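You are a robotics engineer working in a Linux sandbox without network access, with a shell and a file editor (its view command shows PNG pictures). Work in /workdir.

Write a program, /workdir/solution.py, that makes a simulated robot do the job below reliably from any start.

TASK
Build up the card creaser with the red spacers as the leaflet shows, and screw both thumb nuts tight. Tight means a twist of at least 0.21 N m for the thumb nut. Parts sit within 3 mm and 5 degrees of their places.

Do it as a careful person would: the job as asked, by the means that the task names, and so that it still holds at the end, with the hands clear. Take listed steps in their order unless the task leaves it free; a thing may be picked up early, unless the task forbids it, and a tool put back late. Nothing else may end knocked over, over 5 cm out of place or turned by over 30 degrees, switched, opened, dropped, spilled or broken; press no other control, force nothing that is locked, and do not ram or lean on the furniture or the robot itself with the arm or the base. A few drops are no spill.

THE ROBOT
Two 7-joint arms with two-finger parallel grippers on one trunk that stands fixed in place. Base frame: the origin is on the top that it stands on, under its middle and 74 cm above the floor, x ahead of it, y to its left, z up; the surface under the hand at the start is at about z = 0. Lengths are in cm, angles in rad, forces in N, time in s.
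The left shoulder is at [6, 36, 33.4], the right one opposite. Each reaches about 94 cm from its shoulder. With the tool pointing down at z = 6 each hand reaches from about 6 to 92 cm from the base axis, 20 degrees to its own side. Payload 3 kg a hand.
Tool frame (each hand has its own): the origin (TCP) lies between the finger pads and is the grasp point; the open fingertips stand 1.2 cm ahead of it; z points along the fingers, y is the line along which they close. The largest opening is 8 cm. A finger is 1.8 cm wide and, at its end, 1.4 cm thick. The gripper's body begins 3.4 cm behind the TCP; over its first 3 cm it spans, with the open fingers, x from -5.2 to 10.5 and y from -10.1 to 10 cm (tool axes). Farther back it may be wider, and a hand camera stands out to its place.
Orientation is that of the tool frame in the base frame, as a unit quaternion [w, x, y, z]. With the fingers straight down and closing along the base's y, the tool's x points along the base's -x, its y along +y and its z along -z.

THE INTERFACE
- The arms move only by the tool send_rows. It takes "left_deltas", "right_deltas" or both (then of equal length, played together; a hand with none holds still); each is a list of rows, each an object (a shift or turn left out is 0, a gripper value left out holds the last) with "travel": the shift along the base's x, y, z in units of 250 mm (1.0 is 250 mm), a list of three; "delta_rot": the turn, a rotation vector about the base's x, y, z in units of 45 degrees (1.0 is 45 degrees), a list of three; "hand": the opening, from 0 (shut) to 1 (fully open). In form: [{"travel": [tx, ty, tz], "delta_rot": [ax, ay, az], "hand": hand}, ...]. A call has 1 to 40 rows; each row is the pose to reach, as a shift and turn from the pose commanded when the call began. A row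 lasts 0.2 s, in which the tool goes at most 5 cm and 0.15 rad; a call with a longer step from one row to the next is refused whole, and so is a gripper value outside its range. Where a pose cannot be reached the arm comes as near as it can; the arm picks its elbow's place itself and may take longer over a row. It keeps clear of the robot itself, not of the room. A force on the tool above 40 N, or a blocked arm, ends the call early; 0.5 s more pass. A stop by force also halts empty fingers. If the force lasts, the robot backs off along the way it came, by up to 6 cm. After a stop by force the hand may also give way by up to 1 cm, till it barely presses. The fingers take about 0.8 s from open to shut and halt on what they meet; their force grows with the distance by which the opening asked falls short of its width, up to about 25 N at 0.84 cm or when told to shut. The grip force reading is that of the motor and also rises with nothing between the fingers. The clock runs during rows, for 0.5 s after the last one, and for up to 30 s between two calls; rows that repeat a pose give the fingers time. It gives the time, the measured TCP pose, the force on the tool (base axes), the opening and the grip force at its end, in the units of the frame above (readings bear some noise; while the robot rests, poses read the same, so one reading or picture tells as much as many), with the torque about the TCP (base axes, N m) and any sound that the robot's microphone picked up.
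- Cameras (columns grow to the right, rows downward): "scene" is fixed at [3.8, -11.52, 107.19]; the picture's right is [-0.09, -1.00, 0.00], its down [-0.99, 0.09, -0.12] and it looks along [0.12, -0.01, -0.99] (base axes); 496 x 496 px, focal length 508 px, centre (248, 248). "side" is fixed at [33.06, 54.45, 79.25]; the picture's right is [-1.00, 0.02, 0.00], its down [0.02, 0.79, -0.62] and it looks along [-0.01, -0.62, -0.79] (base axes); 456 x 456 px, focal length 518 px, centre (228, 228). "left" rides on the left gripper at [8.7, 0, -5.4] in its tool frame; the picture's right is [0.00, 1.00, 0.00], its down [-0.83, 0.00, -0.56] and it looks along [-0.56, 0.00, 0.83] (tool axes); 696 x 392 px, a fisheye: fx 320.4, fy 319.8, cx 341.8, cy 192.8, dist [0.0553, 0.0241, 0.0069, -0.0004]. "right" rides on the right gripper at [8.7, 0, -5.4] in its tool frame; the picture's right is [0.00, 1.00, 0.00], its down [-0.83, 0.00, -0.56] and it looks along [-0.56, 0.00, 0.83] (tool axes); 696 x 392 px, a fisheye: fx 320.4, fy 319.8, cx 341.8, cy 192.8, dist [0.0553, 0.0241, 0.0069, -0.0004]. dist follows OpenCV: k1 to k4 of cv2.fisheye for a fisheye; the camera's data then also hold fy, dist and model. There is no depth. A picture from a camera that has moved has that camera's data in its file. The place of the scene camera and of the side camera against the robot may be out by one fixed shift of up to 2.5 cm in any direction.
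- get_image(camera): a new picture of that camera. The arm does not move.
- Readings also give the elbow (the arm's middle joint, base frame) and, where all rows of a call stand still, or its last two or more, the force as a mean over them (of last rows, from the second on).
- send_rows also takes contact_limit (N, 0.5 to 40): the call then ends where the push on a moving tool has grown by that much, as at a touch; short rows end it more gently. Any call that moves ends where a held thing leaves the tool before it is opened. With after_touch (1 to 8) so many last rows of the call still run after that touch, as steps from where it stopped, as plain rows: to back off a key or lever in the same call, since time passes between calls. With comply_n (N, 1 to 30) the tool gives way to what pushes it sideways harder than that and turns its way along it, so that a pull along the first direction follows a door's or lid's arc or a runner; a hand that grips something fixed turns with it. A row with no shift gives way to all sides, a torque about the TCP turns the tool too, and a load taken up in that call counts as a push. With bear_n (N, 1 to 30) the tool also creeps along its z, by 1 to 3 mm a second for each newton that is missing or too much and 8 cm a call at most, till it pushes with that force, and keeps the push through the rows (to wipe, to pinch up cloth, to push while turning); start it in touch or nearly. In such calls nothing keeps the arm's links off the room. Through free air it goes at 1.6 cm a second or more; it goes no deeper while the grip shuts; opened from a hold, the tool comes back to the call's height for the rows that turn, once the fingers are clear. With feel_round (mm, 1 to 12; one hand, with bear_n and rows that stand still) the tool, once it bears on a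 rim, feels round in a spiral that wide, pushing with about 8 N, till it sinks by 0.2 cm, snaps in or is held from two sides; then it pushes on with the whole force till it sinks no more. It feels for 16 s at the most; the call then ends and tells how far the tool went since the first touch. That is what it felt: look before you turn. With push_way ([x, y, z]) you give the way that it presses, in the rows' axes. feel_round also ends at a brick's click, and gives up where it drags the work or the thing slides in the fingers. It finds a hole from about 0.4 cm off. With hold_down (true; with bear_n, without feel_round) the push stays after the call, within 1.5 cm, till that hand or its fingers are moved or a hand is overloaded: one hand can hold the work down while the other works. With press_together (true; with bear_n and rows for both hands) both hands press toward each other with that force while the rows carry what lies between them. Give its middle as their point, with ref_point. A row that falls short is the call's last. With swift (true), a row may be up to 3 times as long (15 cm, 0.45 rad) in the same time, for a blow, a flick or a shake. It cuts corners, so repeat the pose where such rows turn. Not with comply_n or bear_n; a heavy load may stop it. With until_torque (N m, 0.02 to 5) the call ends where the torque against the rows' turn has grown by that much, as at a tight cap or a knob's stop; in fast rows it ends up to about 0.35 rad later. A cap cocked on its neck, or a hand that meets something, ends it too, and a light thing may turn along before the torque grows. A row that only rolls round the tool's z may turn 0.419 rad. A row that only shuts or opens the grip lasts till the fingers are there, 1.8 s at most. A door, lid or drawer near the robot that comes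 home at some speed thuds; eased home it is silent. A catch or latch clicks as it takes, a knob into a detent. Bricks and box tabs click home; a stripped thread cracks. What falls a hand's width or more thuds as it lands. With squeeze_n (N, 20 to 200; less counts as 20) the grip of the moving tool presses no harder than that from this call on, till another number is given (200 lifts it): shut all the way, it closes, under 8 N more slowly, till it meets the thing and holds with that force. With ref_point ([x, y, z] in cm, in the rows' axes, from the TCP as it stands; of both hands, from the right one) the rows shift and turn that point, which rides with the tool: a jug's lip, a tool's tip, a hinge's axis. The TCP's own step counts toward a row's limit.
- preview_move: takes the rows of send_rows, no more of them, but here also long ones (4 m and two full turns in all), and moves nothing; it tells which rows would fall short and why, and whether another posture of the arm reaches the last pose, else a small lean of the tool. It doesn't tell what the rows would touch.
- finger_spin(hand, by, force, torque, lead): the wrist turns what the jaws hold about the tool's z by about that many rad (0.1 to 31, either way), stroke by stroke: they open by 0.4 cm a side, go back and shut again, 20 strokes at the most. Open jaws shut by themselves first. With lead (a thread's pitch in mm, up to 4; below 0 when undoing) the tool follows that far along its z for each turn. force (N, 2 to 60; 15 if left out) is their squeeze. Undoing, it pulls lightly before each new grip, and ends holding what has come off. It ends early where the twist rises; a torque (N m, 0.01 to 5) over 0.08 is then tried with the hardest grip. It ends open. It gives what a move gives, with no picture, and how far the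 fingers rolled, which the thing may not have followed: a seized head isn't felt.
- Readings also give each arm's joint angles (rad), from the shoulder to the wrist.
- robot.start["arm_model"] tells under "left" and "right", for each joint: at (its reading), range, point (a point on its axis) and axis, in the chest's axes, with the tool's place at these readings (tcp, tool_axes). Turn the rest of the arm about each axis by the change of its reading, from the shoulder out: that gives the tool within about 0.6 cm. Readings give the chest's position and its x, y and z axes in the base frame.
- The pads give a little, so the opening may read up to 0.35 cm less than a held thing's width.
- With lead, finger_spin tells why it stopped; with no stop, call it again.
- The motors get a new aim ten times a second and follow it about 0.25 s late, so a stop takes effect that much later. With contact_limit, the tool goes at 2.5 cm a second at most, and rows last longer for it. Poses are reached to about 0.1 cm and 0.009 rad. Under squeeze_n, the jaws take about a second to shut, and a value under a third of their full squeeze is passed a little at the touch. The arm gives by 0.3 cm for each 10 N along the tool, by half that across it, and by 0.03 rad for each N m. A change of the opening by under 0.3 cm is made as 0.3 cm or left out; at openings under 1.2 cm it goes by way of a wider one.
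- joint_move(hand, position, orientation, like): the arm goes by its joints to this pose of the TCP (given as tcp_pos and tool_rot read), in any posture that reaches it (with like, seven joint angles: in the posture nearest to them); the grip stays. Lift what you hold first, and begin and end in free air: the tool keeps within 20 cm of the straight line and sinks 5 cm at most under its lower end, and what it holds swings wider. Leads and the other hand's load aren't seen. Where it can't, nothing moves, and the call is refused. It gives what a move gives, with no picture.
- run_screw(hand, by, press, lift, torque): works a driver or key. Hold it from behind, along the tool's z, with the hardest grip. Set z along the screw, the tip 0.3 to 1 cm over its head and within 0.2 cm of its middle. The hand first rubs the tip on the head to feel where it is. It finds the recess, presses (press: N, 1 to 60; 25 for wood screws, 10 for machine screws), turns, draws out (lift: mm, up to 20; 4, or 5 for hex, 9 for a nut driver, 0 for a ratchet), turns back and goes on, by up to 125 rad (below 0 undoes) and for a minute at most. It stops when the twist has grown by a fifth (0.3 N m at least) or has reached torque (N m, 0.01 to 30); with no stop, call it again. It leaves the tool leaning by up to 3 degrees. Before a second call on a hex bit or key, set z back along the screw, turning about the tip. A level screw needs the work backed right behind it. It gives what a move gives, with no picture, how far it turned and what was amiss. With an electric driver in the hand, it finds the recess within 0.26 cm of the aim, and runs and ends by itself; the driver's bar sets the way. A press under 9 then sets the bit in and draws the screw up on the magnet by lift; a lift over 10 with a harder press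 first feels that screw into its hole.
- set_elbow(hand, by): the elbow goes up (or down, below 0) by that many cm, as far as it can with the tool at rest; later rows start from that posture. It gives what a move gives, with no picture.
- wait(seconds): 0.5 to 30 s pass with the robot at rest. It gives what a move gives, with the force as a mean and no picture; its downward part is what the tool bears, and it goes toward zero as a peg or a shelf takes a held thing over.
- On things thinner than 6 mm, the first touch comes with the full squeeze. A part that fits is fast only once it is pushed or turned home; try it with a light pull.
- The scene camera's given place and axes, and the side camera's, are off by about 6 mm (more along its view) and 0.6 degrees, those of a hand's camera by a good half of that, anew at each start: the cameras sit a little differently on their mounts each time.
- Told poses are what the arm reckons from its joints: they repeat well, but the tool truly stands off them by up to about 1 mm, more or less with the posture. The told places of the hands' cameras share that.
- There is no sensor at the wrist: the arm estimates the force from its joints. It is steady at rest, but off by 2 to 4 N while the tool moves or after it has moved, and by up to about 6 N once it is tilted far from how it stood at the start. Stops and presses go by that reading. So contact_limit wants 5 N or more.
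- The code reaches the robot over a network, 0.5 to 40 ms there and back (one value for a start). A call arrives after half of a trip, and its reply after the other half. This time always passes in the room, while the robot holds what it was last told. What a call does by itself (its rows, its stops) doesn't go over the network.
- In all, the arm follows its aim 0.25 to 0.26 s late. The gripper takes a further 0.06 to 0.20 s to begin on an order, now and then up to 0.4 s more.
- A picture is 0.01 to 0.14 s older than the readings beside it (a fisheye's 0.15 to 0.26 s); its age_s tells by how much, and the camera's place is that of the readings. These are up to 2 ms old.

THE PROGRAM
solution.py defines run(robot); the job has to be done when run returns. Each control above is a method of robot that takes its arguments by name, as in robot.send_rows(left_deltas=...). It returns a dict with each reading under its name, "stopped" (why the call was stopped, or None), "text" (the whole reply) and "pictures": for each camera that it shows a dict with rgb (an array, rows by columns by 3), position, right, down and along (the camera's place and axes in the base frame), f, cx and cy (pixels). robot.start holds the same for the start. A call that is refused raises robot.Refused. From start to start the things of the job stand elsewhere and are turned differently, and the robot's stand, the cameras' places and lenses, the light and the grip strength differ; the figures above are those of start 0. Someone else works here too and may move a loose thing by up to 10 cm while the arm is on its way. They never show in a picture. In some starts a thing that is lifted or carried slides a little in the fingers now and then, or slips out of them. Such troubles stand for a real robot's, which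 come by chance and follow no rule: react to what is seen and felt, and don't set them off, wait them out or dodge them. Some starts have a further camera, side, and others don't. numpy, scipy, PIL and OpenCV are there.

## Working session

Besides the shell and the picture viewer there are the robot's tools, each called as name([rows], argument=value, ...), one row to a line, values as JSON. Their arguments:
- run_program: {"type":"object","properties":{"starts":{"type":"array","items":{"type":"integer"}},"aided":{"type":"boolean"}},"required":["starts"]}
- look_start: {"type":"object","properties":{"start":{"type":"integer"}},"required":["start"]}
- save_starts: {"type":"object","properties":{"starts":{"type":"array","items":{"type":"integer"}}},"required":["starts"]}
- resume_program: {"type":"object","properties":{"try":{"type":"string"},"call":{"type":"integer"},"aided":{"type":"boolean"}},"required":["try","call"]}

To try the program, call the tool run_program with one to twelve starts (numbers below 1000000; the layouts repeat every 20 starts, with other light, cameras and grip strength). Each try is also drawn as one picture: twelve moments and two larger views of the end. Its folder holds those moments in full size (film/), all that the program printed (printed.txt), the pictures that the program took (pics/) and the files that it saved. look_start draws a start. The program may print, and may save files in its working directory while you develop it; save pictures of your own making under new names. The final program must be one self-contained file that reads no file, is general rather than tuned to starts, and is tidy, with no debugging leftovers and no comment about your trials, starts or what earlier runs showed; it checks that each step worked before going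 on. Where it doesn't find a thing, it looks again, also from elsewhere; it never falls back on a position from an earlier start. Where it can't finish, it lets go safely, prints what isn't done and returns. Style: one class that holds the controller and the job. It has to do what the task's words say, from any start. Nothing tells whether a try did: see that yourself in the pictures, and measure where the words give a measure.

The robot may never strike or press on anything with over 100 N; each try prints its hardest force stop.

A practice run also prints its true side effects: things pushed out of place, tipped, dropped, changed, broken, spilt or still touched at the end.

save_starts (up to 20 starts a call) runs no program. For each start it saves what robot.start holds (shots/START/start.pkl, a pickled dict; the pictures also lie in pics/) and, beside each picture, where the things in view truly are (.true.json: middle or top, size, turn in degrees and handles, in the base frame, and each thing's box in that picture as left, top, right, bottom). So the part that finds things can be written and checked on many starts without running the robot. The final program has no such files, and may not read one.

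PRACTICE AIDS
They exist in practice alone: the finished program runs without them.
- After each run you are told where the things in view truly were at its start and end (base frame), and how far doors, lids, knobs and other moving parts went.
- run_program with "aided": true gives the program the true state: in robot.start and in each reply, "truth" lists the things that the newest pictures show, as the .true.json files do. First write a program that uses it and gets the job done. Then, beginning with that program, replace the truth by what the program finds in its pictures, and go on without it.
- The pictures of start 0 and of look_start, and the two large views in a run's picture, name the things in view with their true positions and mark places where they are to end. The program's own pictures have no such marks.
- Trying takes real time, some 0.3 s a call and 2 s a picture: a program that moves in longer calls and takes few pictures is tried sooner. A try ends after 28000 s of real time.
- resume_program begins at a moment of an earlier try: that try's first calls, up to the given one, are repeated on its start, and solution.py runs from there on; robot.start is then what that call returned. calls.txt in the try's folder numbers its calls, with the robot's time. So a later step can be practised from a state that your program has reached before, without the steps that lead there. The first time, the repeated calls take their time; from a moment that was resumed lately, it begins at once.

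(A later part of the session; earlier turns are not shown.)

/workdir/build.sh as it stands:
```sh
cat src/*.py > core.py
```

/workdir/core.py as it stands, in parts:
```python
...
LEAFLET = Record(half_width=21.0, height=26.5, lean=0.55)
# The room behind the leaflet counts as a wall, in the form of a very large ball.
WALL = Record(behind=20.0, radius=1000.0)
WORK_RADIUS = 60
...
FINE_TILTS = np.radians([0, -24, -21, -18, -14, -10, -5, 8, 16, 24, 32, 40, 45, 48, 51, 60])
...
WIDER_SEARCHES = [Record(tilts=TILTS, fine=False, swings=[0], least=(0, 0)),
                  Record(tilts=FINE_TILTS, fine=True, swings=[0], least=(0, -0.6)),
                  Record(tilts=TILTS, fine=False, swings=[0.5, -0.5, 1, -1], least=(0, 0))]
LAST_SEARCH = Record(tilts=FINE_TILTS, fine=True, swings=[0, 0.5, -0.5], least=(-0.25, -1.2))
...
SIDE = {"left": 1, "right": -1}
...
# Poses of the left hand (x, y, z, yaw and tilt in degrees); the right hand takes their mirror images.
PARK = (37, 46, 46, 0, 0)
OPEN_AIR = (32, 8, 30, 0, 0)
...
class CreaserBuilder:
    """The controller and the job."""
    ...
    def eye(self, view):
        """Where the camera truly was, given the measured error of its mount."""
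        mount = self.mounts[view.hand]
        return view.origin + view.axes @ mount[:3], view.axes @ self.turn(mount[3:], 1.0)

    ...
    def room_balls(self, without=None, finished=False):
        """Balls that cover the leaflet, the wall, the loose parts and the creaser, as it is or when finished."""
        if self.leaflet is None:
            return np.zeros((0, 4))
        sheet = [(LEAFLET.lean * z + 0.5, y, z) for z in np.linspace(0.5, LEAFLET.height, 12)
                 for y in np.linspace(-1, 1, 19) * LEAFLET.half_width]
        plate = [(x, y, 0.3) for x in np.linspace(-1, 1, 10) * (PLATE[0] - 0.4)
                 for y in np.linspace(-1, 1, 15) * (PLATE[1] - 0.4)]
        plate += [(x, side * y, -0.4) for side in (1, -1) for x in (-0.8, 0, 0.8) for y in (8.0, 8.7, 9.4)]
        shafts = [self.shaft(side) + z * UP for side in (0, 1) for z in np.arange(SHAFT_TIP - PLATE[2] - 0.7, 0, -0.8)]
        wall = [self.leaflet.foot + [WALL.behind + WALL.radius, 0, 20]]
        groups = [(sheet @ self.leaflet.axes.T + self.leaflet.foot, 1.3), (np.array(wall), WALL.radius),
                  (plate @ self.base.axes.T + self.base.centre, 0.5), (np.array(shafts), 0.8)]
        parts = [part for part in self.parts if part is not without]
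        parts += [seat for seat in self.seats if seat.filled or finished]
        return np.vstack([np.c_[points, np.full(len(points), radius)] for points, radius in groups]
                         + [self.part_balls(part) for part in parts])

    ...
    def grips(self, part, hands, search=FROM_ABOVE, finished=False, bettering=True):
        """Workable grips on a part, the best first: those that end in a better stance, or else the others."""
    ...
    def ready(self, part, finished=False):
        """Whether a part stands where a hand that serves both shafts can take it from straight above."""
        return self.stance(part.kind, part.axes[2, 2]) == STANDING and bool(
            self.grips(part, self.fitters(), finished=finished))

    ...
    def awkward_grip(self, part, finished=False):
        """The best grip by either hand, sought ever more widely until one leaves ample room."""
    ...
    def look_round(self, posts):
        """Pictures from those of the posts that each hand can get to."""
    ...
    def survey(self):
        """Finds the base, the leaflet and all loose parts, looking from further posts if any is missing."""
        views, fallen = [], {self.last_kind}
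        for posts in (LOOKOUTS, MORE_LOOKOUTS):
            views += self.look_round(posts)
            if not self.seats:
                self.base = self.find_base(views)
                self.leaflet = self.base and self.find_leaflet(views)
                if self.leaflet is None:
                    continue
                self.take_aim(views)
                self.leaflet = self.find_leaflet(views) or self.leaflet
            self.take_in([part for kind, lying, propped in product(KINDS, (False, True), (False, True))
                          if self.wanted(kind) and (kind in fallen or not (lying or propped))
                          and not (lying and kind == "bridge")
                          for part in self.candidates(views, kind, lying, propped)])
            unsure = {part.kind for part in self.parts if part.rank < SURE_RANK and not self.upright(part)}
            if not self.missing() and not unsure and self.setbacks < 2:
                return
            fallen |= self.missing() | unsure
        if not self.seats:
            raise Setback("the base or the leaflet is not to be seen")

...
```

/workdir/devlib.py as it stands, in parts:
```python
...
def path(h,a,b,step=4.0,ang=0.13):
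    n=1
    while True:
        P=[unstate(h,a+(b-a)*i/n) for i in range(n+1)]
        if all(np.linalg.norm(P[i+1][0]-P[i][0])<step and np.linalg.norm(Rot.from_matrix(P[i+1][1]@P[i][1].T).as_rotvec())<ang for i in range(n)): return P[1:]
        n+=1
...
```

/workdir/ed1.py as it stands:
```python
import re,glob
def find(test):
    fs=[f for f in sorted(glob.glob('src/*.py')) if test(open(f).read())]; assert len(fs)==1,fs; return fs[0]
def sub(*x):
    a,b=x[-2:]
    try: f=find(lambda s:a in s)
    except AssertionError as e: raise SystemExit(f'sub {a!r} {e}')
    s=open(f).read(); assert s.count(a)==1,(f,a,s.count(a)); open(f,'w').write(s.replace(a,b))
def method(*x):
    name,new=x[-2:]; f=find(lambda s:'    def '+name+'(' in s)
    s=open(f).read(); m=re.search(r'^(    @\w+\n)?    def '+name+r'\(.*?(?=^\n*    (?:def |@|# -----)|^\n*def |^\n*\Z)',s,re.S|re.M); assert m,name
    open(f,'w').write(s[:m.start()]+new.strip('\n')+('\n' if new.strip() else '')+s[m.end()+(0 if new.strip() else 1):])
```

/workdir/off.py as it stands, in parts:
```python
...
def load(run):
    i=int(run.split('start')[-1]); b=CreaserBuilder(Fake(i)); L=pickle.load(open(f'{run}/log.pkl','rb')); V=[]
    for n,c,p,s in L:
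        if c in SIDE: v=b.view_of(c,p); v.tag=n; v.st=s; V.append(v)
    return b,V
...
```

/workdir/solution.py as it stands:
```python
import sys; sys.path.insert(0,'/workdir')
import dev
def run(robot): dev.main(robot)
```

```bash
cd /workdir; export OMP_NUM_THREADS=1; cp core.py core_before21.py; cat > ed21.py <<'E'
from ed1 import *
sub('''# The room behind the leaflet counts as a wall, in the form of a very large ball.
WALL = Record(behind=20.0, radius=1000.0)''','''# The walls behind the leaflet and to the right of the base, each in the form of a very large ball.
WALL = Record(behind=20.0, right=64.0, radius=1000.0)''')
sub('''        wall = [self.leaflet.foot + [WALL.behind + WALL.radius, 0, 20]]
''','''        walls = [self.leaflet.foot + [WALL.behind + WALL.radius, 0, 20],
                 self.base.centre + [0, -WALL.right - WALL.radius, 20]]
''')
sub("(np.array(wall), WALL.radius)","(np.array(walls), WALL.radius)")
sub("cover the leaflet, the wall, the loose","cover the leaflet, the walls, the loose")
sub("PARK = (37, 46, 46, 0, 0)","PARK = (37, 44, 46, 0, 0)")
E
python ed21.py && sh build.sh; cat > t48.py <<'E'
import sys,pickle,glob,importlib,os,numpy as np
np.set_printoptions(precision=1,suppress=True,linewidth=170)
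if not os.path.exists('snaps.pkl'):
    S={}
    for run in sorted(glob.glob('runs/03*_start*')+glob.glob('runs/02[89]*_start*'),reverse=True):
        i=int(run.split('start')[-1])%20
        if i in S or not os.path.exists(run+'/log.pkl'): continue
        for n,c,p,s in pickle.load(open(run+'/log.pkl','rb')):
            if n=='take' and s['info'] and 'snap' in s['info']:
                d=pickle.loads(s['info']['snap'])
                if len(d['parts'])>=15: S[i]=d
                break
    pickle.dump(S,open('snaps.pkl','wb'))
S=pickle.load(open('snaps.pkl','rb')); print(sorted(S))
class Fake:
    def __init__(s,i): s.start=pickle.load(open(f'/workdir/shots/{i%20}/start.pkl','rb'))
mods=[importlib.import_module(m) for m in('core_before21','core')]
for i in sorted(S)[int(sys.argv[1])::2]:
    out=[]
    for m in mods:
        b=m.CreaserBuilder(Fake(i)); vars(b).update(S[i]); b.granted=lambda g:True; o=[]
        for p in b.parts:
            if p.kind=='short spacer': o.append(''); continue
            if b.ready(p,True): o.append('R'); continue
            g=b.awkward_grip(p,True); o.append('none' if g is None else f'{g.hand[0]}{np.degrees(g.yaw):.0f}/{np.degrees(g.tilt):.0f}/{g.gap:.1f}')
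        out.append(o)
    print(i,b.base.centre[1].round(),'miny %.0f'%min(p.centre[1] for p in b.parts),[(p.kind,p.centre[:2],x,y) for p,x,y in zip(b.parts,*out) if x!=y],sum(x not in('R','') for x in out[1]),flush=True)
E
python t48.py 0 > o1.txt 2>&1 & sleep 60; python t48.py 1 > o2.txt 2>&1; wait; cat o1.txt o2.txt
```

```text
[0, 1, 2, 5, 6, 7, 8, 9, 10, 11, 13, 14, 15, 17, 18, 19]
0 -3.0 miny -46 [('nut', array([ 33. , -36.4]), 'l240/-10/1.7', 'l255/-10/1.4')] 5
2 -3.0 miny -42 [('collar', array([31.9, 32.8]), 'r150/-10/2.0', 'R'), ('collar', array([ 36.1, -41.7]), 'r30/24/2.9', 'l285/-20/1.4')] 7
6 -3.0 miny -44 [] 3
8 -13.0 miny -45 [('spacer', array([ 32.8, -36.9]), 'l240/-20/2.4', 'l255/-20/1.6')] 5
10 7.0 miny -25 [('spacer', array([23.8, 32.8]), 'r0/45/2.0', 'r0/45/1.9')] 6
13 7.0 miny -30 [('spacer', array([ 23. , -20.1]), 'l255/0/2.2', 'l255/0/2.3'), ('collar', array([27. , 26.6]), 'r30/-10/1.3', 'r345/12/1.4')] 9
15 -3.0 miny -35 [('spacer', array([ 26.3, -28. ]), 'l210/-20/1.5', 'l210/-20/1.8')] 6
18 -13.0 miny -45 [('roller', array([ 26. , -27.6]), 'l345/24/1.9', 'l345/24/2.2')] 6
[0, 1, 2, 5, 6, 7, 8, 9, 10, 11, 13, 14, 15, 17, 18, 19]
1 7.0 miny -29 [('spacer', array([26.5, 27.3]), 'r150/-20/1.8', 'r135/-20/1.6'), ('roller', array([ 32.7, -29.4]), 'l270/0/1.5', 'l285/0/1.8')] 7
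5 -3.0 miny -35 [] 4
7 -3.0 miny -44 [('spacer', array([28.5, 34.4]), 'r165/-20/1.6', 'r150/-20/1.4')] 5
9 -3.0 miny -35 [] 2
11 -3.0 miny -35 [('nut', array([36.5, 34.8]), 'R', 'r90/-10/2.2')] 6
14 -13.0 miny -45 [('roller', array([ 24.2, -35. ]), 'l30/35/1.2', 'l45/35/1.4')] 8
17 -3.0 miny -47 [('nut', array([  3.5, -10.7]), 'l330/24/1.1', 'l330/24/1.2')] 5
19 7.0 miny -35 [('wheel', array([31. , 36.2]), 'r330/12/1.6', 'r120/-20/2.0')] 7
```

```bash
cd /workdir; cat > ed22.py <<'E'
from ed1 import *
sub('''            views += self.look_round(posts)
            if not self.seats:
''','''            views += self.look_round(posts)
            if len(views) < 2:
                continue
            if not self.seats:
''')
E
python ed22.py && sh build.sh; cat build.sh; cp solution.py devwrap.py; cp core.py solution.py; python -c "
import ast;ast.parse(open('solution.py').read())"; python -m pyflakes solution.py 2>&1 | head; awk 'length>120' solution.py | wc -l; grep -n "open(\|pickle\|truth" solution.py
```

```text
cat src/*.py > core.py
python3.13: No module named pyflakes
0
```

run_program(starts=[140,141,142,147,148,150,151,153,154,155,158,159])

```text
start 140: the program ran to its end; ended at 1321 s after 735 calls; force stops 0; side effects: none; picture: runs/036_start140/film.png
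truly, at the start (base frame, cm): steel collar middle [15.7, 0.8, 0.6], turned 99.0 degrees; creasing wheel middle [17.5, 22.4, 0.8], turned 59.0 degrees; long spacer middle [38.2, 26.4, 2.4], turned -80.0 degrees; creasing wheel middle [32.6, 14.6, 0.8], turned -110.0 degrees; steel collar middle [33.4, -7.5, 0.6], turned 88.0 degrees; steel collar middle [25.2, 13.5, 0.6], turned 100.0 degrees; rubber roller middle [40.4, -9.9, 0.8], turned -103.0 degrees; long spacer middle [29.6, -45.8, 2.4], turned 34.0 degrees; rubber roller middle [30.6, -14.4, 0.8], turned 89.0 degrees; steel collar middle [9.5, -24.1, 0.6], turned -140.0 degrees; shaft bridge middle [35.4, -23.8, 0.5], turned 29.0 degrees; thumb nut middle [13.7, -14.2, 0.9], turned -9.0 degrees; thumb nut middle [33.0, -36.5, 0.9], turned -2.0 degrees; creaser leaflet middle [57.2, -10.5, 13.3], turned -90.0 degrees
truly, at the end (base frame, cm): steel collar middle [23.5, -5.9, 2.0], turned -96.0 degrees; creasing wheel middle [23.5, -0.1, 9.8], turned 74.0 degrees; long spacer middle [23.5, -0.2, 6.6], turned -81.0 degrees; creasing wheel middle [23.5, -0.2, 3.4], turned -110.0 degrees; steel collar middle [23.5, -0.2, 2.0], turned 102.0 degrees; steel collar middle [23.5, -0.2, 11.2], turned 71.0 degrees; rubber roller middle [23.5, -5.9, 9.8], turned -44.0 degrees; long spacer middle [23.5, -5.9, 6.6], turned -146.0 degrees; rubber roller middle [23.5, -5.9, 3.4], turned 101.0 degrees; steel collar middle [23.5, -5.9, 11.2], turned 47.0 degrees; shaft bridge middle [23.4, -3.0, 12.4], turned 90.0 degrees; thumb nut middle [23.5, -0.2, 13.8], turned -87.0 degrees; thumb nut middle [23.5, -5.9, 13.8], turned -51.0 degrees
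Setback: the collar is no longer where it was.
Setback: the collar is not between the fingers.
The creaser is built and both nuts are tight.

start 141: the program ran to its end; ended at 1279 s after 642 calls; force stops 0; side effects: none; picture: runs/036_start141/film.png
truly, at the start (base frame, cm): steel collar middle [31.4, 37.9, 0.6], turned 99.0 degrees; creasing wheel middle [6.8, 12.4, 0.8], turned -142.0 degrees; long spacer middle [26.6, 27.3, 2.4], turned -90.0 degrees; creasing wheel middle [44.9, 43.7, 0.8], turned -177.0 degrees; steel collar middle [30.4, 21.7, 0.6], turned 65.0 degrees; steel collar middle [11.8, -18.0, 0.6], turned 159.0 degrees; rubber roller middle [32.6, -29.4, 0.8], turned -173.0 degrees; long spacer middle [24.4, -14.2, 2.4], turned 86.0 degrees; rubber roller middle [37.4, -0.4, 0.8], turned -109.0 degrees; steel collar middle [37.6, 25.9, 0.6], turned -167.0 degrees; shaft bridge middle [38.6, 12.1, 0.5], turned 113.0 degrees; thumb nut middle [47.0, 26.4, 0.9], turned 103.0 degrees; thumb nut middle [21.3, -8.1, 0.9], turned -55.0 degrees; creaser leaflet middle [58.4, -3.3, 13.3], turned -87.0 degrees; short spacer middle [25.0, 39.0, 1.6], turned -90.0 degrees
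truly, at the end (base frame, cm): steel collar middle [23.5, 4.1, 11.2], turned 144.0 degrees; creasing wheel middle [23.5, 9.8, 9.8], turned -142.0 degrees; long spacer middle [23.5, 4.2, 6.6], turned -61.0 degrees; creasing wheel middle [23.5, 9.9, 3.4], turned -116.0 degrees; steel collar middle [23.5, 9.8, 2.0], turned 173.0 degrees; steel collar middle [23.5, 9.9, 11.2], turned -141.0 degrees; rubber roller middle [23.5, 4.2, 9.8], turned 172.0 degrees; long spacer middle [23.5, 9.8, 6.6], turned 134.0 degrees; rubber roller middle [23.5, 4.1, 3.4], turned -113.0 degrees; steel collar middle [23.5, 4.2, 2.0], turned 167.0 degrees; shaft bridge middle [23.5, 7.0, 12.4], turned 90.0 degrees; thumb nut middle [23.5, 4.1, 13.8], turned -34.0 degrees; thumb nut middle [23.5, 9.9, 13.8], turned -146.0 degrees
Setback: the spacer is no longer where it was.
The creaser is built and both nuts are tight.

start 142: the program ran to its end; ended at 1239 s after 699 calls; force stops 0; side effects: none; picture: runs/036_start142/film.png
truly, at the start (base frame, cm): steel collar middle [14.0, 25.5, 0.6], turned -2.0 degrees; creasing wheel middle [24.6, 36.1, 0.8], turned -89.0 degrees; long spacer middle [9.6, 16.6, 2.4], turned 30.0 degrees; creasing wheel middle [33.7, 12.0, 0.8], turned -99.0 degrees; steel collar middle [31.9, 32.8, 0.6], turned 162.0 degrees; steel collar middle [10.9, 9.8, 0.6], turned 177.0 degrees; rubber roller middle [35.7, -18.4, 0.8], turned -170.0 degrees; long spacer middle [39.3, -28.4, 2.4], turned -113.0 degrees; rubber roller middle [11.4, -12.3, 0.8], turned -103.0 degrees; steel collar middle [36.2, -41.8, 0.6], turned 82.0 degrees; shaft bridge middle [24.4, 18.9, 0.5], turned -75.0 degrees; thumb nut middle [28.5, -15.3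, 0.9], turned 134.0 degrees; thumb nut middle [16.7, -22.4, 0.9], turned -21.0 degrees; creaser leaflet middle [56.2, -9.7, 13.3], turned -102.0 degrees; short spacer middle [25.0, -35.0, 1.6], turned -90.0 degrees
truly, at the end (base frame, cm): steel collar middle [23.5, -5.9, 11.2], turned 96.0 degrees; creasing wheel middle [23.5, -0.1, 9.8], turned 91.0 degrees; long spacer middle [23.5, -5.9, 6.6], turned -15.0 degrees; creasing wheel middle [23.5, -0.2, 3.4], turned -100.0 degrees; steel collar middle [23.5, -0.1, 2.0], turned 147.0 degrees; steel collar middle [23.5, -0.1, 11.2], turned -107.0 degrees; rubber roller middle [23.5, -5.9, 3.4], turned 144.0 degrees; long spacer middle [23.5, -0.1, 6.6], turned 172.0 degrees; rubber roller middle [23.5, -5.8, 9.8], turned -14.0 degrees; steel collar middle [23.5, -5.9, 2.0], turned -98.0 degrees; shaft bridge middle [23.4, -3.1, 12.4], turned -90.0 degrees; thumb nut middle [23.5, -0.2, 13.8], turned 54.0 degrees; thumb nut middle [23.5, -5.9, 13.8], turned -118.0 degrees
The creaser is built and both nuts are tight.

start 147: the program ran to its end; ended at 1420 s after 767 calls; force stops 0; side effects: none; picture: runs/036_start147/film.png
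truly, at the start (base frame, cm): steel collar middle [35.2, 0.4, 0.6], turned 132.0 degrees; creasing wheel middle [7.5, 23.0, 0.8], turned 152.0 degrees; long spacer middle [28.5, 34.3, 2.4], turned 3.0 degrees; creasing wheel middle [22.6, 16.7, 0.8], turned 154.0 degrees; steel collar middle [38.2, 25.6, 0.6], turned 30.0 degrees; steel collar middle [37.1, -8.3, 0.6], turned 160.0 degrees; rubber roller middle [5.9, -13.0, 0.8], turned -68.0 degrees; long spacer middle [40.9, -44.5, 2.4], turned 70.0 degrees; rubber roller middle [10.6, -0.3, 0.8], turned 140.0 degrees; steel collar middle [41.9, -17.8, 0.6], turned 115.0 degrees; shaft bridge middle [33.2, -26.0, 0.5], turned 127.0 degrees; thumb nut middle [36.0, -13.8, 0.9], turned -5.0 degrees; thumb nut middle [15.2, -25.4, 0.9], turned 73.0 degrees; creaser leaflet middle [57.0, -7.3, 13.3], turned -89.0 degrees; short spacer middle [25.0, -35.0, 1.6], turned -90.0 degrees
truly, at the end (base frame, cm): steel collar middle [23.5, -0.2, 2.0], turned 121.0 degrees; creasing wheel middle [23.5, -0.2, 9.8], turned -43.0 degrees; long spacer middle [23.5, -5.9, 6.6], turned -62.0 degrees; creasing wheel middle [23.5, -0.2, 3.4], turned 137.0 degrees; steel collar middle [23.5, -5.8, 11.2], turned 30.0 degrees; steel collar middle [23.5, -5.9, 2.0], turned 161.0 degrees; rubber roller middle [23.5, -5.8, 9.8], turned 97.0 degrees; long spacer middle [23.5, -0.1, 6.6], turned 138.0 degrees; rubber roller middle [23.5, -5.8, 3.4], turned -165.0 degrees; steel collar middle [23.5, -0.2, 11.2], turned -169.0 degrees; shaft bridge middle [23.5, -3.0, 12.4], turned 90.0 degrees; thumb nut middle [23.5, -0.1, 13.8], turned -100.0 degrees; thumb nut middle [23.5, -5.8, 13.8], turned 143.0 degrees
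Setback: the right arm has no clear way to [13.  5.  6.].
Setback: the collar slipped out of the fingers.
Setback: the roller is not between the fingers.
Setback: the right hand cannot get down to [ 8. 23.  2.].
Setback: the spacer slipped out of the fingers.
The creaser is built and both nuts are tight.

start 148: the program ran to its end; ended at 1405 s after 754 calls; force stops 0; side effects: none; picture: runs/036_start148/film.png
truly, at the start (base frame, cm): steel collar middle [38.4, -1.4, 0.6], turned 107.0 degrees; creasing wheel middle [23.3, 11.3, 0.8], turned 1.0 degrees; long spacer middle [33.6, 17.5, 2.4], turned 90.0 degrees; creasing wheel middle [11.3, -13.0, 0.8], turned -83.0 degrees; steel collar middle [32.1, -10.9, 0.6], turned -82.0 degrees; steel collar middle [23.1, 1.5, 0.6], turned 34.0 degrees; rubber roller middle [42.4, -43.4, 0.8], turned -173.0 degrees; long spacer middle [32.8, -36.9, 2.4], turned 96.0 degrees; rubber roller middle [32.3, -28.1, 0.8], turned -15.0 degrees; steel collar middle [32.4, -0.2, 0.6], turned -161.0 degrees; shaft bridge middle [20.5, -33.4, 0.5], turned -169.0 degrees; thumb nut middle [44.9, 17.6, 0.9], turned 16.0 degrees; thumb nut middle [16.5, 4.1, 0.9], turned -50.0 degrees; creaser leaflet middle [57.6, -14.5, 13.3], turned -91.0 degrees; short spacer middle [25.0, -45.0, 1.6], turned -90.0 degrees; short spacer middle [25.0, 19.0, 1.6], turned -90.0 degrees
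truly, at the end (base frame, cm): steel collar middle [23.5, -15.8, 11.2], turned -155.0 degrees; creasing wheel middle [23.5, -10.1, 3.4], turned -16.0 degrees; long spacer middle [23.5, -10.1, 6.6], turned 75.0 degrees; creasing wheel middle [23.5, -10.1, 9.8], turned 161.0 degrees; steel collar middle [23.5, -10.2, 11.2], turned -89.0 degrees; steel collar middle [23.5, -10.2, 2.0], turned 58.0 degrees; rubber roller middle [23.5, -15.8, 9.8], turned 97.0 degrees; long spacer middle [23.5, -15.9, 6.6], turned 90.0 degrees; rubber roller middle [23.5, -15.9, 3.4], turned 0.0 degrees; steel collar middle [23.5, -15.8, 2.0], turned -164.0 degrees; shaft bridge middle [23.4, -13.0, 12.4], turned 90.0 degrees; thumb nut middle [23.5, -15.9, 13.8], turned -104.0 degrees; thumb nut middle [23.5, -10.2, 13.8], turned -108.0 degrees
Setback: the collar slipped out of the fingers.
Setback: the roller slipped out of the fingers.
Setback: the collar slipped out of the fingers.
Setback: the bridge slipped out of the fingers.
The creaser is built and both nuts are tight.

start 150: the program ran to its end; ended at 1091 s after 569 calls; force stops 0; side effects: none; picture: runs/036_start150/film.png
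truly, at the start (base frame, cm): steel collar middle [22.3, -12.7, 0.6], turned 174.0 degrees; creasing wheel middle [16.5, 21.4, 0.8], turned 153.0 degrees; long spacer middle [23.7, 32.7, 2.4], turned 28.0 degrees; creasing wheel middle [39.1, 33.5, 0.8], turned 155.0 degrees; steel collar middle [31.5, 38.3, 0.6], turned 176.0 degrees; steel collar middle [35.5, -4.8, 0.6], turned -46.0 degrees; rubber roller middle [13.3, -7.0, 0.8], turned 34.0 degrees; long spacer middle [14.9, 11.1, 2.4], turned 165.0 degrees; rubber roller middle [31.2, -12.8, 0.8], turned -105.0 degrees; steel collar middle [40.7, -8.2, 0.6], turned -101.0 degrees; shaft bridge middle [36.7, 8.9, 0.5], turned -11.0 degrees; thumb nut middle [34.4, 2.9, 0.9], turned -88.0 degrees; thumb nut middle [26.9, -19.8, 0.9], turned -120.0 degrees; creaser leaflet middle [58.5, 13.0, 13.3], turned -87.0 degrees
truly, at the end (base frame, cm): steel collar middle [23.5, 4.2, 2.0], turned -168.0 degrees; creasing wheel middle [23.5, 9.9, 3.4], turned 85.0 degrees; long spacer middle [23.5, 4.1, 6.6], turned 14.0 degrees; creasing wheel middle [23.5, 9.9, 9.8], turned 139.0 degrees; steel collar middle [23.5, 4.1, 11.2], turned 161.0 degrees; steel collar middle [23.5, 9.8, 2.0], turned -31.0 degrees; rubber roller middle [23.5, 4.1, 9.8], turned -86.0 degrees; long spacer middle [23.5, 9.9, 6.6], turned 135.0 degrees; rubber roller middle [23.5, 4.1, 3.4], turned -106.0 degrees; steel collar middle [23.5, 9.9, 11.2], turned -72.0 degrees; shaft bridge middle [23.5, 7.0, 12.4], turned -90.0 degrees; thumb nut middle [23.5, 9.9, 13.8], turned 102.0 degrees; thumb nut middle [23.5, 4.2, 13.8], turned 161.0 degrees
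The creaser is built and both nuts are tight.

start 151: the program ran to its end; ended at 1176 s after 657 calls; force stops 0; side effects: none; picture: runs/036_start151/film.png
truly, at the start (base frame, cm): steel collar middle [36.8, 5.3, 0.6], turned 71.0 degrees; creasing wheel middle [5.9, 14.1, 0.8], turned -53.0 degrees; long spacer middle [32.4, 19.4, 2.4], turned -1.0 degrees; creasing wheel middle [35.7, -4.4, 0.8], turned 109.0 degrees; steel collar middle [10.9, 2.1, 0.6], turned -26.0 degrees; steel collar middle [12.9, -5.0, 0.6], turned 96.0 degrees; rubber roller middle [27.5, -24.8, 0.8], turned -136.0 degrees; long spacer middle [17.3, -15.8, 2.4], turned 104.0 degrees; rubber roller middle [37.6, -17.2, 0.8], turned 37.0 degrees; steel collar middle [14.0, -23.3, 0.6], turned 11.0 degrees; shaft bridge middle [9.8, -12.6, 0.5], turned 134.0 degrees; thumb nut middle [36.6, 34.8, 0.9], turned -138.0 degrees; thumb nut middle [16.7, 10.9, 0.9], turned -165.0 degrees; creaser leaflet middle [55.9, -2.7, 13.3], turned -89.0 degrees; short spacer middle [25.0, -35.0, 1.6], turned -90.0 degrees
truly, at the end (base frame, cm): steel collar middle [23.5, -5.9, 2.0], turned 32.0 degrees; creasing wheel middle [23.5, -0.1, 9.8], turned 9.0 degrees; long spacer middle [23.5, -5.9, 6.6], turned -16.0 degrees; creasing wheel middle [23.5, -0.2, 3.4], turned 79.0 degrees; steel collar middle [23.5, -0.1, 11.2], turned -25.0 degrees; steel collar middle [23.5, -0.2, 2.0], turned 33.0 degrees; rubber roller middle [23.5, -5.9, 9.8], turned -122.0 degrees; long spacer middle [23.5, -0.1, 6.6], turned 104.0 degrees; rubber roller middle [23.5, -5.9, 3.4], turned -24.0 degrees; steel collar middle [23.5, -5.8, 11.2], turned 12.0 degrees; shaft bridge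 middle [23.5, -2.9, 12.4], turned 90.0 degrees; thumb nut middle [23.5, -5.9, 13.8], turned 109.0 degrees; thumb nut middle [23.5, -0.2, 13.8], turned 96.0 degrees
The creaser is built and both nuts are tight.

start 153: the program ran to its end; ended at 1426 s after 790 calls; force stops 0; side effects: none; picture: runs/036_start153/film.png
truly, at the start (base frame, cm): steel collar middle [12.0, 12.5, 0.6], turned -158.0 degrees; creasing wheel middle [40.6, 28.5, 0.8], turned 156.0 degrees; long spacer middle [15.9, 29.7, 2.4], turned -74.0 degrees; creasing wheel middle [32.6, 45.0, 0.8], turned -46.0 degrees; steel collar middle [26.9, 26.7, 0.6], turned 81.0 degrees; steel collar middle [17.3, -30.0, 0.6], turned 140.0 degrees; rubber roller middle [35.8, 15.7, 0.8], turned 153.0 degrees; long spacer middle [23.0, -20.0, 2.4], turned -11.0 degrees; rubber roller middle [42.0, -11.8, 0.8], turned 137.0 degrees; steel collar middle [8.2, -15.2, 0.6], turned -95.0 degrees; shaft bridge middle [31.4, 0.4, 0.5], turned -105.0 degrees; thumb nut middle [42.6, -0.6, 0.9], turned 144.0 degrees; thumb nut middle [12.7, -3.3, 0.9], turned -162.0 degrees; creaser leaflet middle [57.0, 17.5, 13.3], turned -87.0 degrees; short spacer middle [25.0, 39.0, 1.6], turned -90.0 degrees
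truly, at the end (base frame, cm): steel collar middle [23.5, 9.8, 2.0], turned 158.0 degrees; creasing wheel middle [23.5, 9.9, 3.4], turned -134.0 degrees; long spacer middle [23.5, 4.1, 6.6], turned 106.0 degrees; creasing wheel middle [23.5, 9.8, 9.8], turned 179.0 degrees; steel collar middle [23.5, 9.9, 11.2], turned 89.0 degrees; steel collar middle [23.5, 4.1, 11.2], turned -163.0 degrees; rubber roller middle [23.5, 4.1, 3.4], turned 167.0 degrees; long spacer middle [23.5, 9.9, 6.6], turned 64.0 degrees; rubber roller middle [23.5, 4.1, 9.8], turned 136.0 degrees; steel collar middle [23.5, 4.1, 2.0], turned -109.0 degrees; shaft bridge middle [23.4, 6.9, 12.4], turned -90.0 degrees; thumb nut middle [23.5, 9.9, 13.8], turned 108.0 degrees; thumb nut middle [23.5, 4.2, 13.8], turned -47.0 degrees
Setback: the collar slipped out of the fingers.
Setback: the roller slipped out of the fingers.
Setback: the collar slipped out of the fingers.
The creaser is built and both nuts are tight.

start 154: the program ran to its end; ended at 2016 s after 1037 calls; force stops 0; side effects: none; picture: runs/036_start154/film.png
truly, at the start (base frame, cm): steel collar middle [21.3, -26.9, 0.6], turned 158.0 degrees; creasing wheel middle [24.3, 4.5, 0.8], turned -173.0 degrees; long spacer middle [43.0, 11.3, 2.4], turned 13.0 degrees; creasing wheel middle [31.2, 27.9, 0.8], turned -84.0 degrees; steel collar middle [33.8, -37.0, 0.6], turned 173.0 degrees; steel collar middle [12.2, -21.1, 0.6], turned 70.0 degrees; rubber roller middle [24.2, -34.9, 0.8], turned 44.0 degrees; long spacer middle [35.9, -29.6, 2.4], turned -125.0 degrees; rubber roller middle [36.2, -6.6, 0.8], turned 119.0 degrees; steel collar middle [4.6, -15.5, 0.6], turned -50.0 degrees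; shaft bridge middle [33.8, -45.0, 0.5], turned -133.0 degrees; thumb nut middle [29.6, 15.0, 0.9], turned 92.0 degrees; thumb nut middle [11.7, -5.2, 0.9], turned -159.0 degrees; creaser leaflet middle [57.8, -13.7, 13.3], turned -92.0 degrees; short spacer middle [25.0, -45.0, 1.6], turned -90.0 degrees
truly, at the end (base frame, cm): steel collar middle [15.0, -26.7, 0.6], turned 155.0 degrees; creasing wheel middle [23.5, -10.2, 3.4], turned -173.0 degrees; long spacer middle [23.5, -15.9, 6.6], turned -1.0 degrees; creasing wheel middle [23.5, -10.1, 9.8], turned -130.0 degrees; steel collar middle [23.5, -15.9, 2.0], turned -70.0 degrees; steel collar middle [23.5, -10.2, 2.0], turned 29.0 degrees; rubber roller middle [23.5, -15.9, 9.8], turned 29.0 degrees; long spacer middle [23.5, -10.2, 6.6], turned -109.0 degrees; rubber roller middle [23.5, -15.8, 3.4], turned 136.0 degrees; steel collar middle [23.5, -10.1, 11.2], turned 73.0 degrees; shaft bridge middle [33.8, -45.0, 0.5], turned -133.0 degrees; thumb nut middle [29.6, 15.0, 0.9], turned 92.0 degrees; thumb nut middle [11.7, -5.2, 0.9], turned -159.0 degrees
Setback: the collar is not between the fingers.
Setback: no hand gets at a collar.
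Setback: no hand gets at a collar.
Setback: no hand gets at a collar.
Setback: the collar is no longer where it was.
Setback: no hand gets at a collar.
Setback: no hand gets at a collar.
Setback: no hand gets at a collar.
Setback: the collar is no longer where it was.
Setback: no hand gets at a collar.
Setback: no hand gets at a collar.
Setback: the collar is no longer where it was.
Not done: collar, bridge, nut, nut

start 155: the program ran to its end; ended at 1149 s after 618 calls; force stops 0; side effects: none; picture: runs/036_start155/film.png
truly, at the start (base frame, cm): steel collar middle [32.5, -13.2, 0.6], turned 74.0 degrees; creasing wheel middle [20.1, 39.2, 0.8], turned -106.0 degrees; long spacer middle [15.5, 21.0, 2.4], turned 144.0 degrees; creasing wheel middle [31.7, 34.0, 0.8], turned 111.0 degrees; steel collar middle [43.4, -6.0, 0.6], turned -71.0 degrees; steel collar middle [35.0, -5.0, 0.6], turned -62.0 degrees; rubber roller middle [11.8, -18.5, 0.8], turned -30.0 degrees; long spacer middle [26.4, -28.0, 2.4], turned 52.0 degrees; rubber roller middle [42.0, -28.9, 0.8], turned 104.0 degrees; steel collar middle [26.5, -22.0, 0.6], turned -175.0 degrees; shaft bridge middle [13.6, 2.7, 0.5], turned 65.0 degrees; thumb nut middle [31.3, 7.8, 0.9], turned 178.0 degrees; thumb nut middle [36.0, 3.1, 0.9], turned -165.0 degrees; creaser leaflet middle [58.6, -11.1, 13.3], turned -87.0 degrees; short spacer middle [25.0, -35.0, 1.6], turned -90.0 degrees
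truly, at the end (base frame, cm): steel collar middle [23.5, -5.8, 2.0], turned 76.0 degrees; creasing wheel middle [23.5, -0.1, 9.8], turned -166.0 degrees; long spacer middle [23.5, -0.2, 6.6], turned 113.0 degrees; creasing wheel middle [23.5, -0.1, 3.4], turned 36.0 degrees; steel collar middle [23.5, -0.1, 11.2], turned 4.0 degrees; steel collar middle [23.5, -0.1, 2.0], turned -93.0 degrees; rubber roller middle [23.5, -5.8, 9.8], turned -75.0 degrees; long spacer middle [23.5, -5.9, 6.6], turned 51.0 degrees; rubber roller middle [23.5, -5.9, 3.4], turned 47.0 degrees; steel collar middle [23.5, -5.8, 11.2], turned -160.0 degrees; shaft bridge middle [23.4, -3.0, 12.4], turned -90.0 degrees; thumb nut middle [23.5, -0.2, 13.8], turned 85.0 degrees; thumb nut middle [23.5, -5.9, 13.8], turned 130.0 degrees
The creaser is built and both nuts are tight.

start 158: the program ran to its end; ended at 1340 s after 701 calls; force stops 0; side effects: none; picture: runs/036_start158/film.png
truly, at the start (base frame, cm): steel collar middle [29.2, 10.2, 0.6], turned -13.0 degrees; creasing wheel middle [10.0, 12.8, 0.8], turned 152.0 degrees; long spacer middle [35.5, 16.0, 2.4], turned 167.0 degrees; creasing wheel middle [44.8, 20.8, 0.8], turned 169.0 degrees; steel collar middle [38.9, -30.2, 0.6], turned -73.0 degrees; steel collar middle [12.6, 4.1, 0.6], turned -179.0 degrees; rubber roller middle [37.9, -18.6, 0.8], turned -123.0 degrees; long spacer middle [14.5, -23.5, 2.4], turned -128.0 degrees; rubber roller middle [26.1, -27.6, 0.8], turned 75.0 degrees; steel collar middle [3.1, -19.0, 0.6], turned 75.0 degrees; shaft bridge middle [31.3, -5.4, 0.5], turned 113.0 degrees; thumb nut middle [42.7, 0.3, 0.9], turned 7.0 degrees; thumb nut middle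 [10.3, -12.4, 0.9], turned 155.0 degrees; creaser leaflet middle [58.3, -6.3, 13.3], turned -88.0 degrees; short spacer middle [25.0, -45.0, 1.6], turned -90.0 degrees
truly, at the end (base frame, cm): steel collar middle [23.5, -10.1, 11.2], turned 2.0 degrees; creasing wheel middle [23.5, -10.2, 9.8], turned 172.0 degrees; long spacer middle [23.5, -10.2, 6.6], turned 153.0 degrees; creasing wheel middle [23.5, -10.1, 3.4], turned 109.0 degrees; steel collar middle [23.5, -15.9, 2.0], turned -53.0 degrees; steel collar middle [23.5, -10.1, 2.0], turned -149.0 degrees; rubber roller middle [23.5, -15.9, 3.4], turned -125.0 degrees; long spacer middle [23.5, -15.9, 6.6], turned -172.0 degrees; rubber roller middle [23.5, -15.8, 9.8], turned 30.0 degrees; steel collar middle [23.5, -15.9, 11.2], turned -42.0 degrees; shaft bridge middle [23.5, -13.0, 12.4], turned 90.0 degrees; thumb nut middle [23.5, -10.1, 13.8], turned -162.0 degrees; thumb nut middle [23.5, -15.8, 13.8], turned -30.0 degrees
Setback: the wheel is not between the fingers.
Setback: the wheel slipped out of the fingers.
Setback: the collar slipped out of the fingers.
The creaser is built and both nuts are tight.

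start 159: the program ran to its end; ended at 1190 s after 652 calls; force stops 0; side effects: none; picture: runs/036_start159/film.png
truly, at the start (base frame, cm): steel collar middle [4.2, 21.7, 0.6], turned 2.0 degrees; creasing wheel middle [13.9, 8.7, 0.8], turned 133.0 degrees; long spacer middle [20.4, 39.0, 2.4], turned -86.0 degrees; creasing wheel middle [31.0, 36.2, 0.8], turned -5.0 degrees; steel collar middle [30.1, 22.9, 0.6], turned -4.0 degrees; steel collar middle [36.8, -16.6, 0.6], turned -99.0 degrees; rubber roller middle [14.5, -13.2, 0.8], turned 90.0 degrees; long spacer middle [28.9, -32.0, 2.4], turned 105.0 degrees; rubber roller middle [40.6, -34.8, 0.8], turned 148.0 degrees; steel collar middle [32.0, -2.0, 0.6], turned -76.0 degrees; shaft bridge middle [36.5, 9.6, 0.5], turned 21.0 degrees; thumb nut middle [37.2, -22.0, 0.9], turned -84.0 degrees; thumb nut middle [13.7, -0.8, 0.9], turned 74.0 degrees; creaser leaflet middle [57.4, -1.0, 13.3], turned -88.0 degrees; short spacer middle [25.0, 39.0, 1.6], turned -90.0 degrees
truly, at the end (base frame, cm): steel collar middle [23.5, 4.1, 11.2], turned -58.0 degrees; creasing wheel middle [23.5, 9.8, 9.8], turned -40.0 degrees; long spacer middle [23.5, 4.2, 6.6], turned 37.0 degrees; creasing wheel middle [23.5, 9.9, 3.4], turned -15.0 degrees; steel collar middle [23.5, 9.8, 2.0], turned -27.0 degrees; steel collar middle [23.5, 9.8, 11.2], turned -68.0 degrees; rubber roller middle [23.5, 4.1, 3.4], turned 121.0 degrees; long spacer middle [23.5, 9.9, 6.6], turned 165.0 degrees; rubber roller middle [23.5, 4.1, 9.8], turned -152.0 degrees; steel collar middle [23.5, 4.1, 2.0], turned -73.0 degrees; shaft bridge middle [23.4, 7.0, 12.4], turned -90.0 degrees; thumb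 nut middle [23.5, 9.8, 13.8], turned -151.0 degrees; thumb nut middle [23.5, 4.1, 13.8], turned -70.0 degrees
Setback: the collar is not between the fingers.
The creaser is built and both nuts are tight.
```

View /workdir/runs/036_start154/film.png

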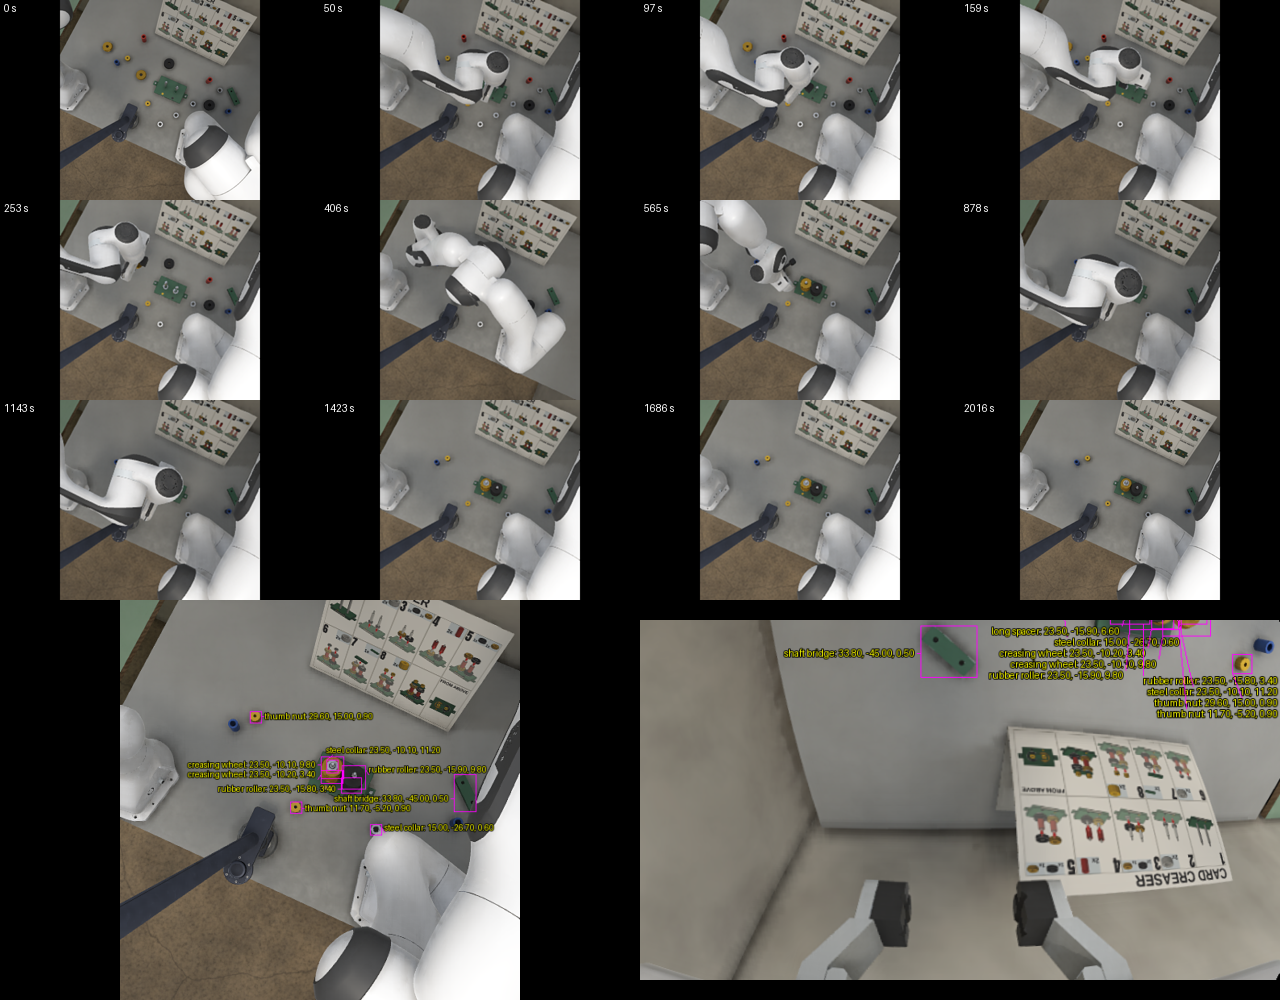

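```bash
cd /workdir; cat t26.py; ls runs/036_start154 runs/036_start154/pics | head -30; ls runs/036_start154/pics | wc -l; sed -n 1,12p runs/036_start154/calls.txt | cut -c1-300; cat runs/036_start154/printed.txt
```

```text
import json,glob,sys,numpy as np
run=sys.argv[1]; a,b=int(sys.argv[2]),int(sys.argv[3])
fs=sorted([f for f in glob.glob(run+'/pics/*.json') if 'true' not in f],key=lambda f:int(f.split('/')[-1].split('_')[0]))
for f in fs:
    n=int(f.split('/')[-1].split('_')[0])
    if a<=n<=b and ('left' in f or 'right' in f):
        j=json.load(open(f)); C=np.array([j['right'],j['down'],j['along']]).T
        M=np.array([[0,1,0],[-.83,0,-.56],[-.56,0,.83]]).T; T=C@M.T; p=np.array(j['position'])-T@[8.7,0,-5.4]
        print(f.split('/')[-1][:-5],p.round(2),'yaw',round(np.degrees(np.arctan2(T[1,1],T[0,1]))-90))
runs/036_start154:
calls.txt
film
film.png
pics
printed.txt
solution.py

runs/036_start154/pics:
000_left.json
000_left.png
000_right.json
000_right.png
000_scene.json
000_scene.png
000_side.json
000_side.png
007_right.json
007_right.png
011_right.json
011_right.png
014_right.json
014_right.png
020_left.json
020_left.png
024_left.json
024_left.png
028_left.json
028_left.png
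031_left.json
460
1 1.3 s joint_move
2 2.9 s joint_move
3 4.5 s joint_move
4 6.3 s joint_move
5 7.4 s wait
6 7.4 s get_image
7 11.2 s joint_move
8 12.2 s wait
9 12.3 s get_image
10 15.4 s joint_move
11 16.4 s wait
12 16.4 s get_image
Setback: the collar is not between the fingers.
Setback: no hand gets at a collar.
Setback: no hand gets at a collar.
Setback: no hand gets at a collar.
Setback: the collar is no longer where it was.
Setback: no hand gets at a collar.
Setback: no hand gets at a collar.
Setback: no hand gets at a collar.
Setback: the collar is no longer where it was.
Setback: no hand gets at a collar.
Setback: no hand gets at a collar.
Setback: the collar is no longer where it was.
Not done: collar, bridge, nut, nut
```

```bash
cd /workdir; export OMP_NUM_THREADS=1; cat > t49.py <<'E'
from off import *
import core,sys
S=pickle.load(open('snaps.pkl','rb'))
b=CreaserBuilder(Fake(14)); vars(b).update(S[14]); b.granted=lambda g:True
print([(p.kind,p.centre) for p in b.parts])
p=Record(kind='collar',centre=np.array([15,-26.7,.6]),axes=np.eye(3)); b.parts=[p]
for fin in(False,True):
    for s in WIDER_SEARCHES+[LAST_SEARCH,Record(tilts=FINE_TILTS,fine=True,swings=[0,.5,-.5],least=(-.25,-3))]:
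        G=b.grips(p,SIDE,s,fin)
        print(fin,s.least,s.swings,len(G),[(g.hand[0],int(np.degrees(g.yaw)),int(np.degrees(g.tilt)),round(float(g.gap),1),round(float(g.guard),1)) for g in sorted(G,key=lambda g:-g.guard)[:6]])
E
python t49.py; grep -n "preview" runs/036_start154/calls.txt | awk '{print $1,$2}' | tr '\n' ' ' | cut -c1-3000
```

```text
[('bridge', array([ 33.82, -44.98,   0.5 ])), ('spacer', array([43.04, 11.29,  2.4 ])), ('short spacer', array([25.01, 18.96,  1.6 ])), ('nut', array([29.62, 14.94,  0.9 ])), ('roller', array([ 24.17, -34.97,   0.8 ])), ('nut', array([11.68, -5.23,  0.9 ])), ('spacer', array([ 35.85, -29.64,   2.4 ])), ('roller', array([36.18, -6.66,  0.8 ])), ('wheel', array([31.17, 27.85,  0.8 ])), ('short spacer', array([ 24.97, -45.03,   1.6 ])), ('wheel', array([24.32,  4.48,  0.8 ])), ('collar', array([ 12.16, -21.13,   0.6 ])), ('collar', array([ 21.25, -26.92,   0.6 ])), ('collar', array([ 33.74, -37.04,   0.6 ])), ('collar', array([  4.52, -15.53,   0.6 ]))]
False (0, 0) [0] 0 []
False (0, -0.6) [0] 5 [('r', 352, 48, 0.4, 0.4), ('r', 352, 51, 0.3, 0.3), ('r', 352, 48, 0.1, 0.1), ('r', 352, 48, 0.1, 0.1), ('r', 352, 48, -0.4, -0.4)]
False (0, 0) [0.5, -0.5, 1, -1] 0 []
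False (-0.25, -1.2) [0, 0.5, -0.5] 44 [('r', 352, 48, 0.4, 0.4), ('r', 352, 48, 0.4, 0.4), ('r', 352, 51, 0.3, 0.3), ('r', 352, 51, 0.3, 0.3), ('r', 352, 51, 0.3, 0.3), ('r', 352, 45, 0.2, 0.2)]
False (-0.25, -3) [0, 0.5, -0.5] 176 [('r', 352, 48, 0.4, 0.4), ('r', 352, 48, 0.4, 0.4), ('r', 352, 51, 0.3, 0.3), ('r', 352, 51, 0.3, 0.3), ('r', 352, 51, 0.3, 0.3), ('r', 352, 45, 0.2, 0.2)]
True (0, 0) [0] 0 []
True (0, -0.6) [0] 0 []
True (0, 0) [0.5, -0.5, 1, -1] 0 []
True (-0.25, -1.2) [0, 0.5, -0.5] 7 [('l', 210, -14, -1.0, -1.0), ('l', 262, -18, -1.0, -1.0), ('l', 210, -18, -1.1, -1.1), ('l', 262, -21, -1.1, -1.1), ('l', 254, -14, -1.1, -1.1), ('l', 254, -14, -1.1, -1.1)]
True (-0.25, -3) [0, 0.5, -0.5] 51 [('l', 210, -14, -1.0, -1.0), ('l', 262, -18, -1.0, -1.0), ('l', 210, -18, -1.1, -1.1), ('l', 262, -21, -1.1, -1.1), ('l', 254, -14, -1.1, -1.1), ('l', 254, -14, -1.1, -1.1)]
59:59 85.5 60:60 88.1 61:61 90.5 69:69 99.6 82:82 115.1 92:92 127.9 115:115 161.3 123:123 170.6 137:137 186.6 150:150 205.1 177:177 242.4 204:204 279.7 233:233 321.1 260:260 358.4 289:289 401.5 300:300 414.0 314:314 433.3 342:342 473.8 353:353 485.8 363:363 498.2 386:386 530.9 393:393 541.5 408:408 561.3 420:420 576.0 449:449 614.9 476:476 683.1 477:477 683.1 478:478 683.2 479:479 683.2 480:480 683.2 481:481 683.2 482:482 683.3 483:483 684.4 484:484 684.4 485:485 684.4 486:486 684.5 487:487 684.5 488:488 684.5 489:489 684.5 490:490 684.5 491:491 684.6 492:492 685.7 493:493 685.7 494:494 685.7 495:495 685.7 496:496 685.8 497:497 685.8 498:498 685.8 499:499 685.8 500:500 685.9 547:547 817.0 548:548 817.0 549:549 817.0 550:550 817.0 551:551 817.0 552:552 817.1 553:553 817.1 554:554 818.2 555:555 818.3 556:556 818.3 557:557 818.3 558:558 818.3 559:559 818.4 560:560 818.4 561:561 818.4 562:562 818.4 563:563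 819.6 564:564 819.6 565:565 819.6 566:566 819.6 567:567 819.7 568:568 819.7 569:569 819.7 570:570 819.7 571:571 819.8 755:755 1335.6 756:756 1335.6 757:757 1335.6 758:758 1335.6 759:759 1335.7 760:760 1335.7 761:761 1335.7 762:762 1337.0 763:763 1337.0 764:764 1337.0 765:765 1337.0 766:766 1337.1 767:767 1337.1 768:768 1337.1 769:769 1337.1 770:770 1337.1 771:771 1338.4 772:772 1338.5 773:773 1338.5 774:774 1338.5 775:775 1338.5 776:776 1338.5 777:777 1338.6 778:778 1338.6 779:779 1338.6 966:966 1872.0 967:967 1872.0 968:968 1872.0 969:969 1872.0 970:970 1872.0 971:971 1873.6 972:972 1873.6 973:973 1873.6 974:974 1873.6 975:975 1873.6 976:976 1873.7 977:977 1873.7 978:978 1875.2 979:979 1875.2 980:980 1875.3 981:981 1875.3 982:982 1875.3 983:983 1875.3 984:984 1875.3 
```

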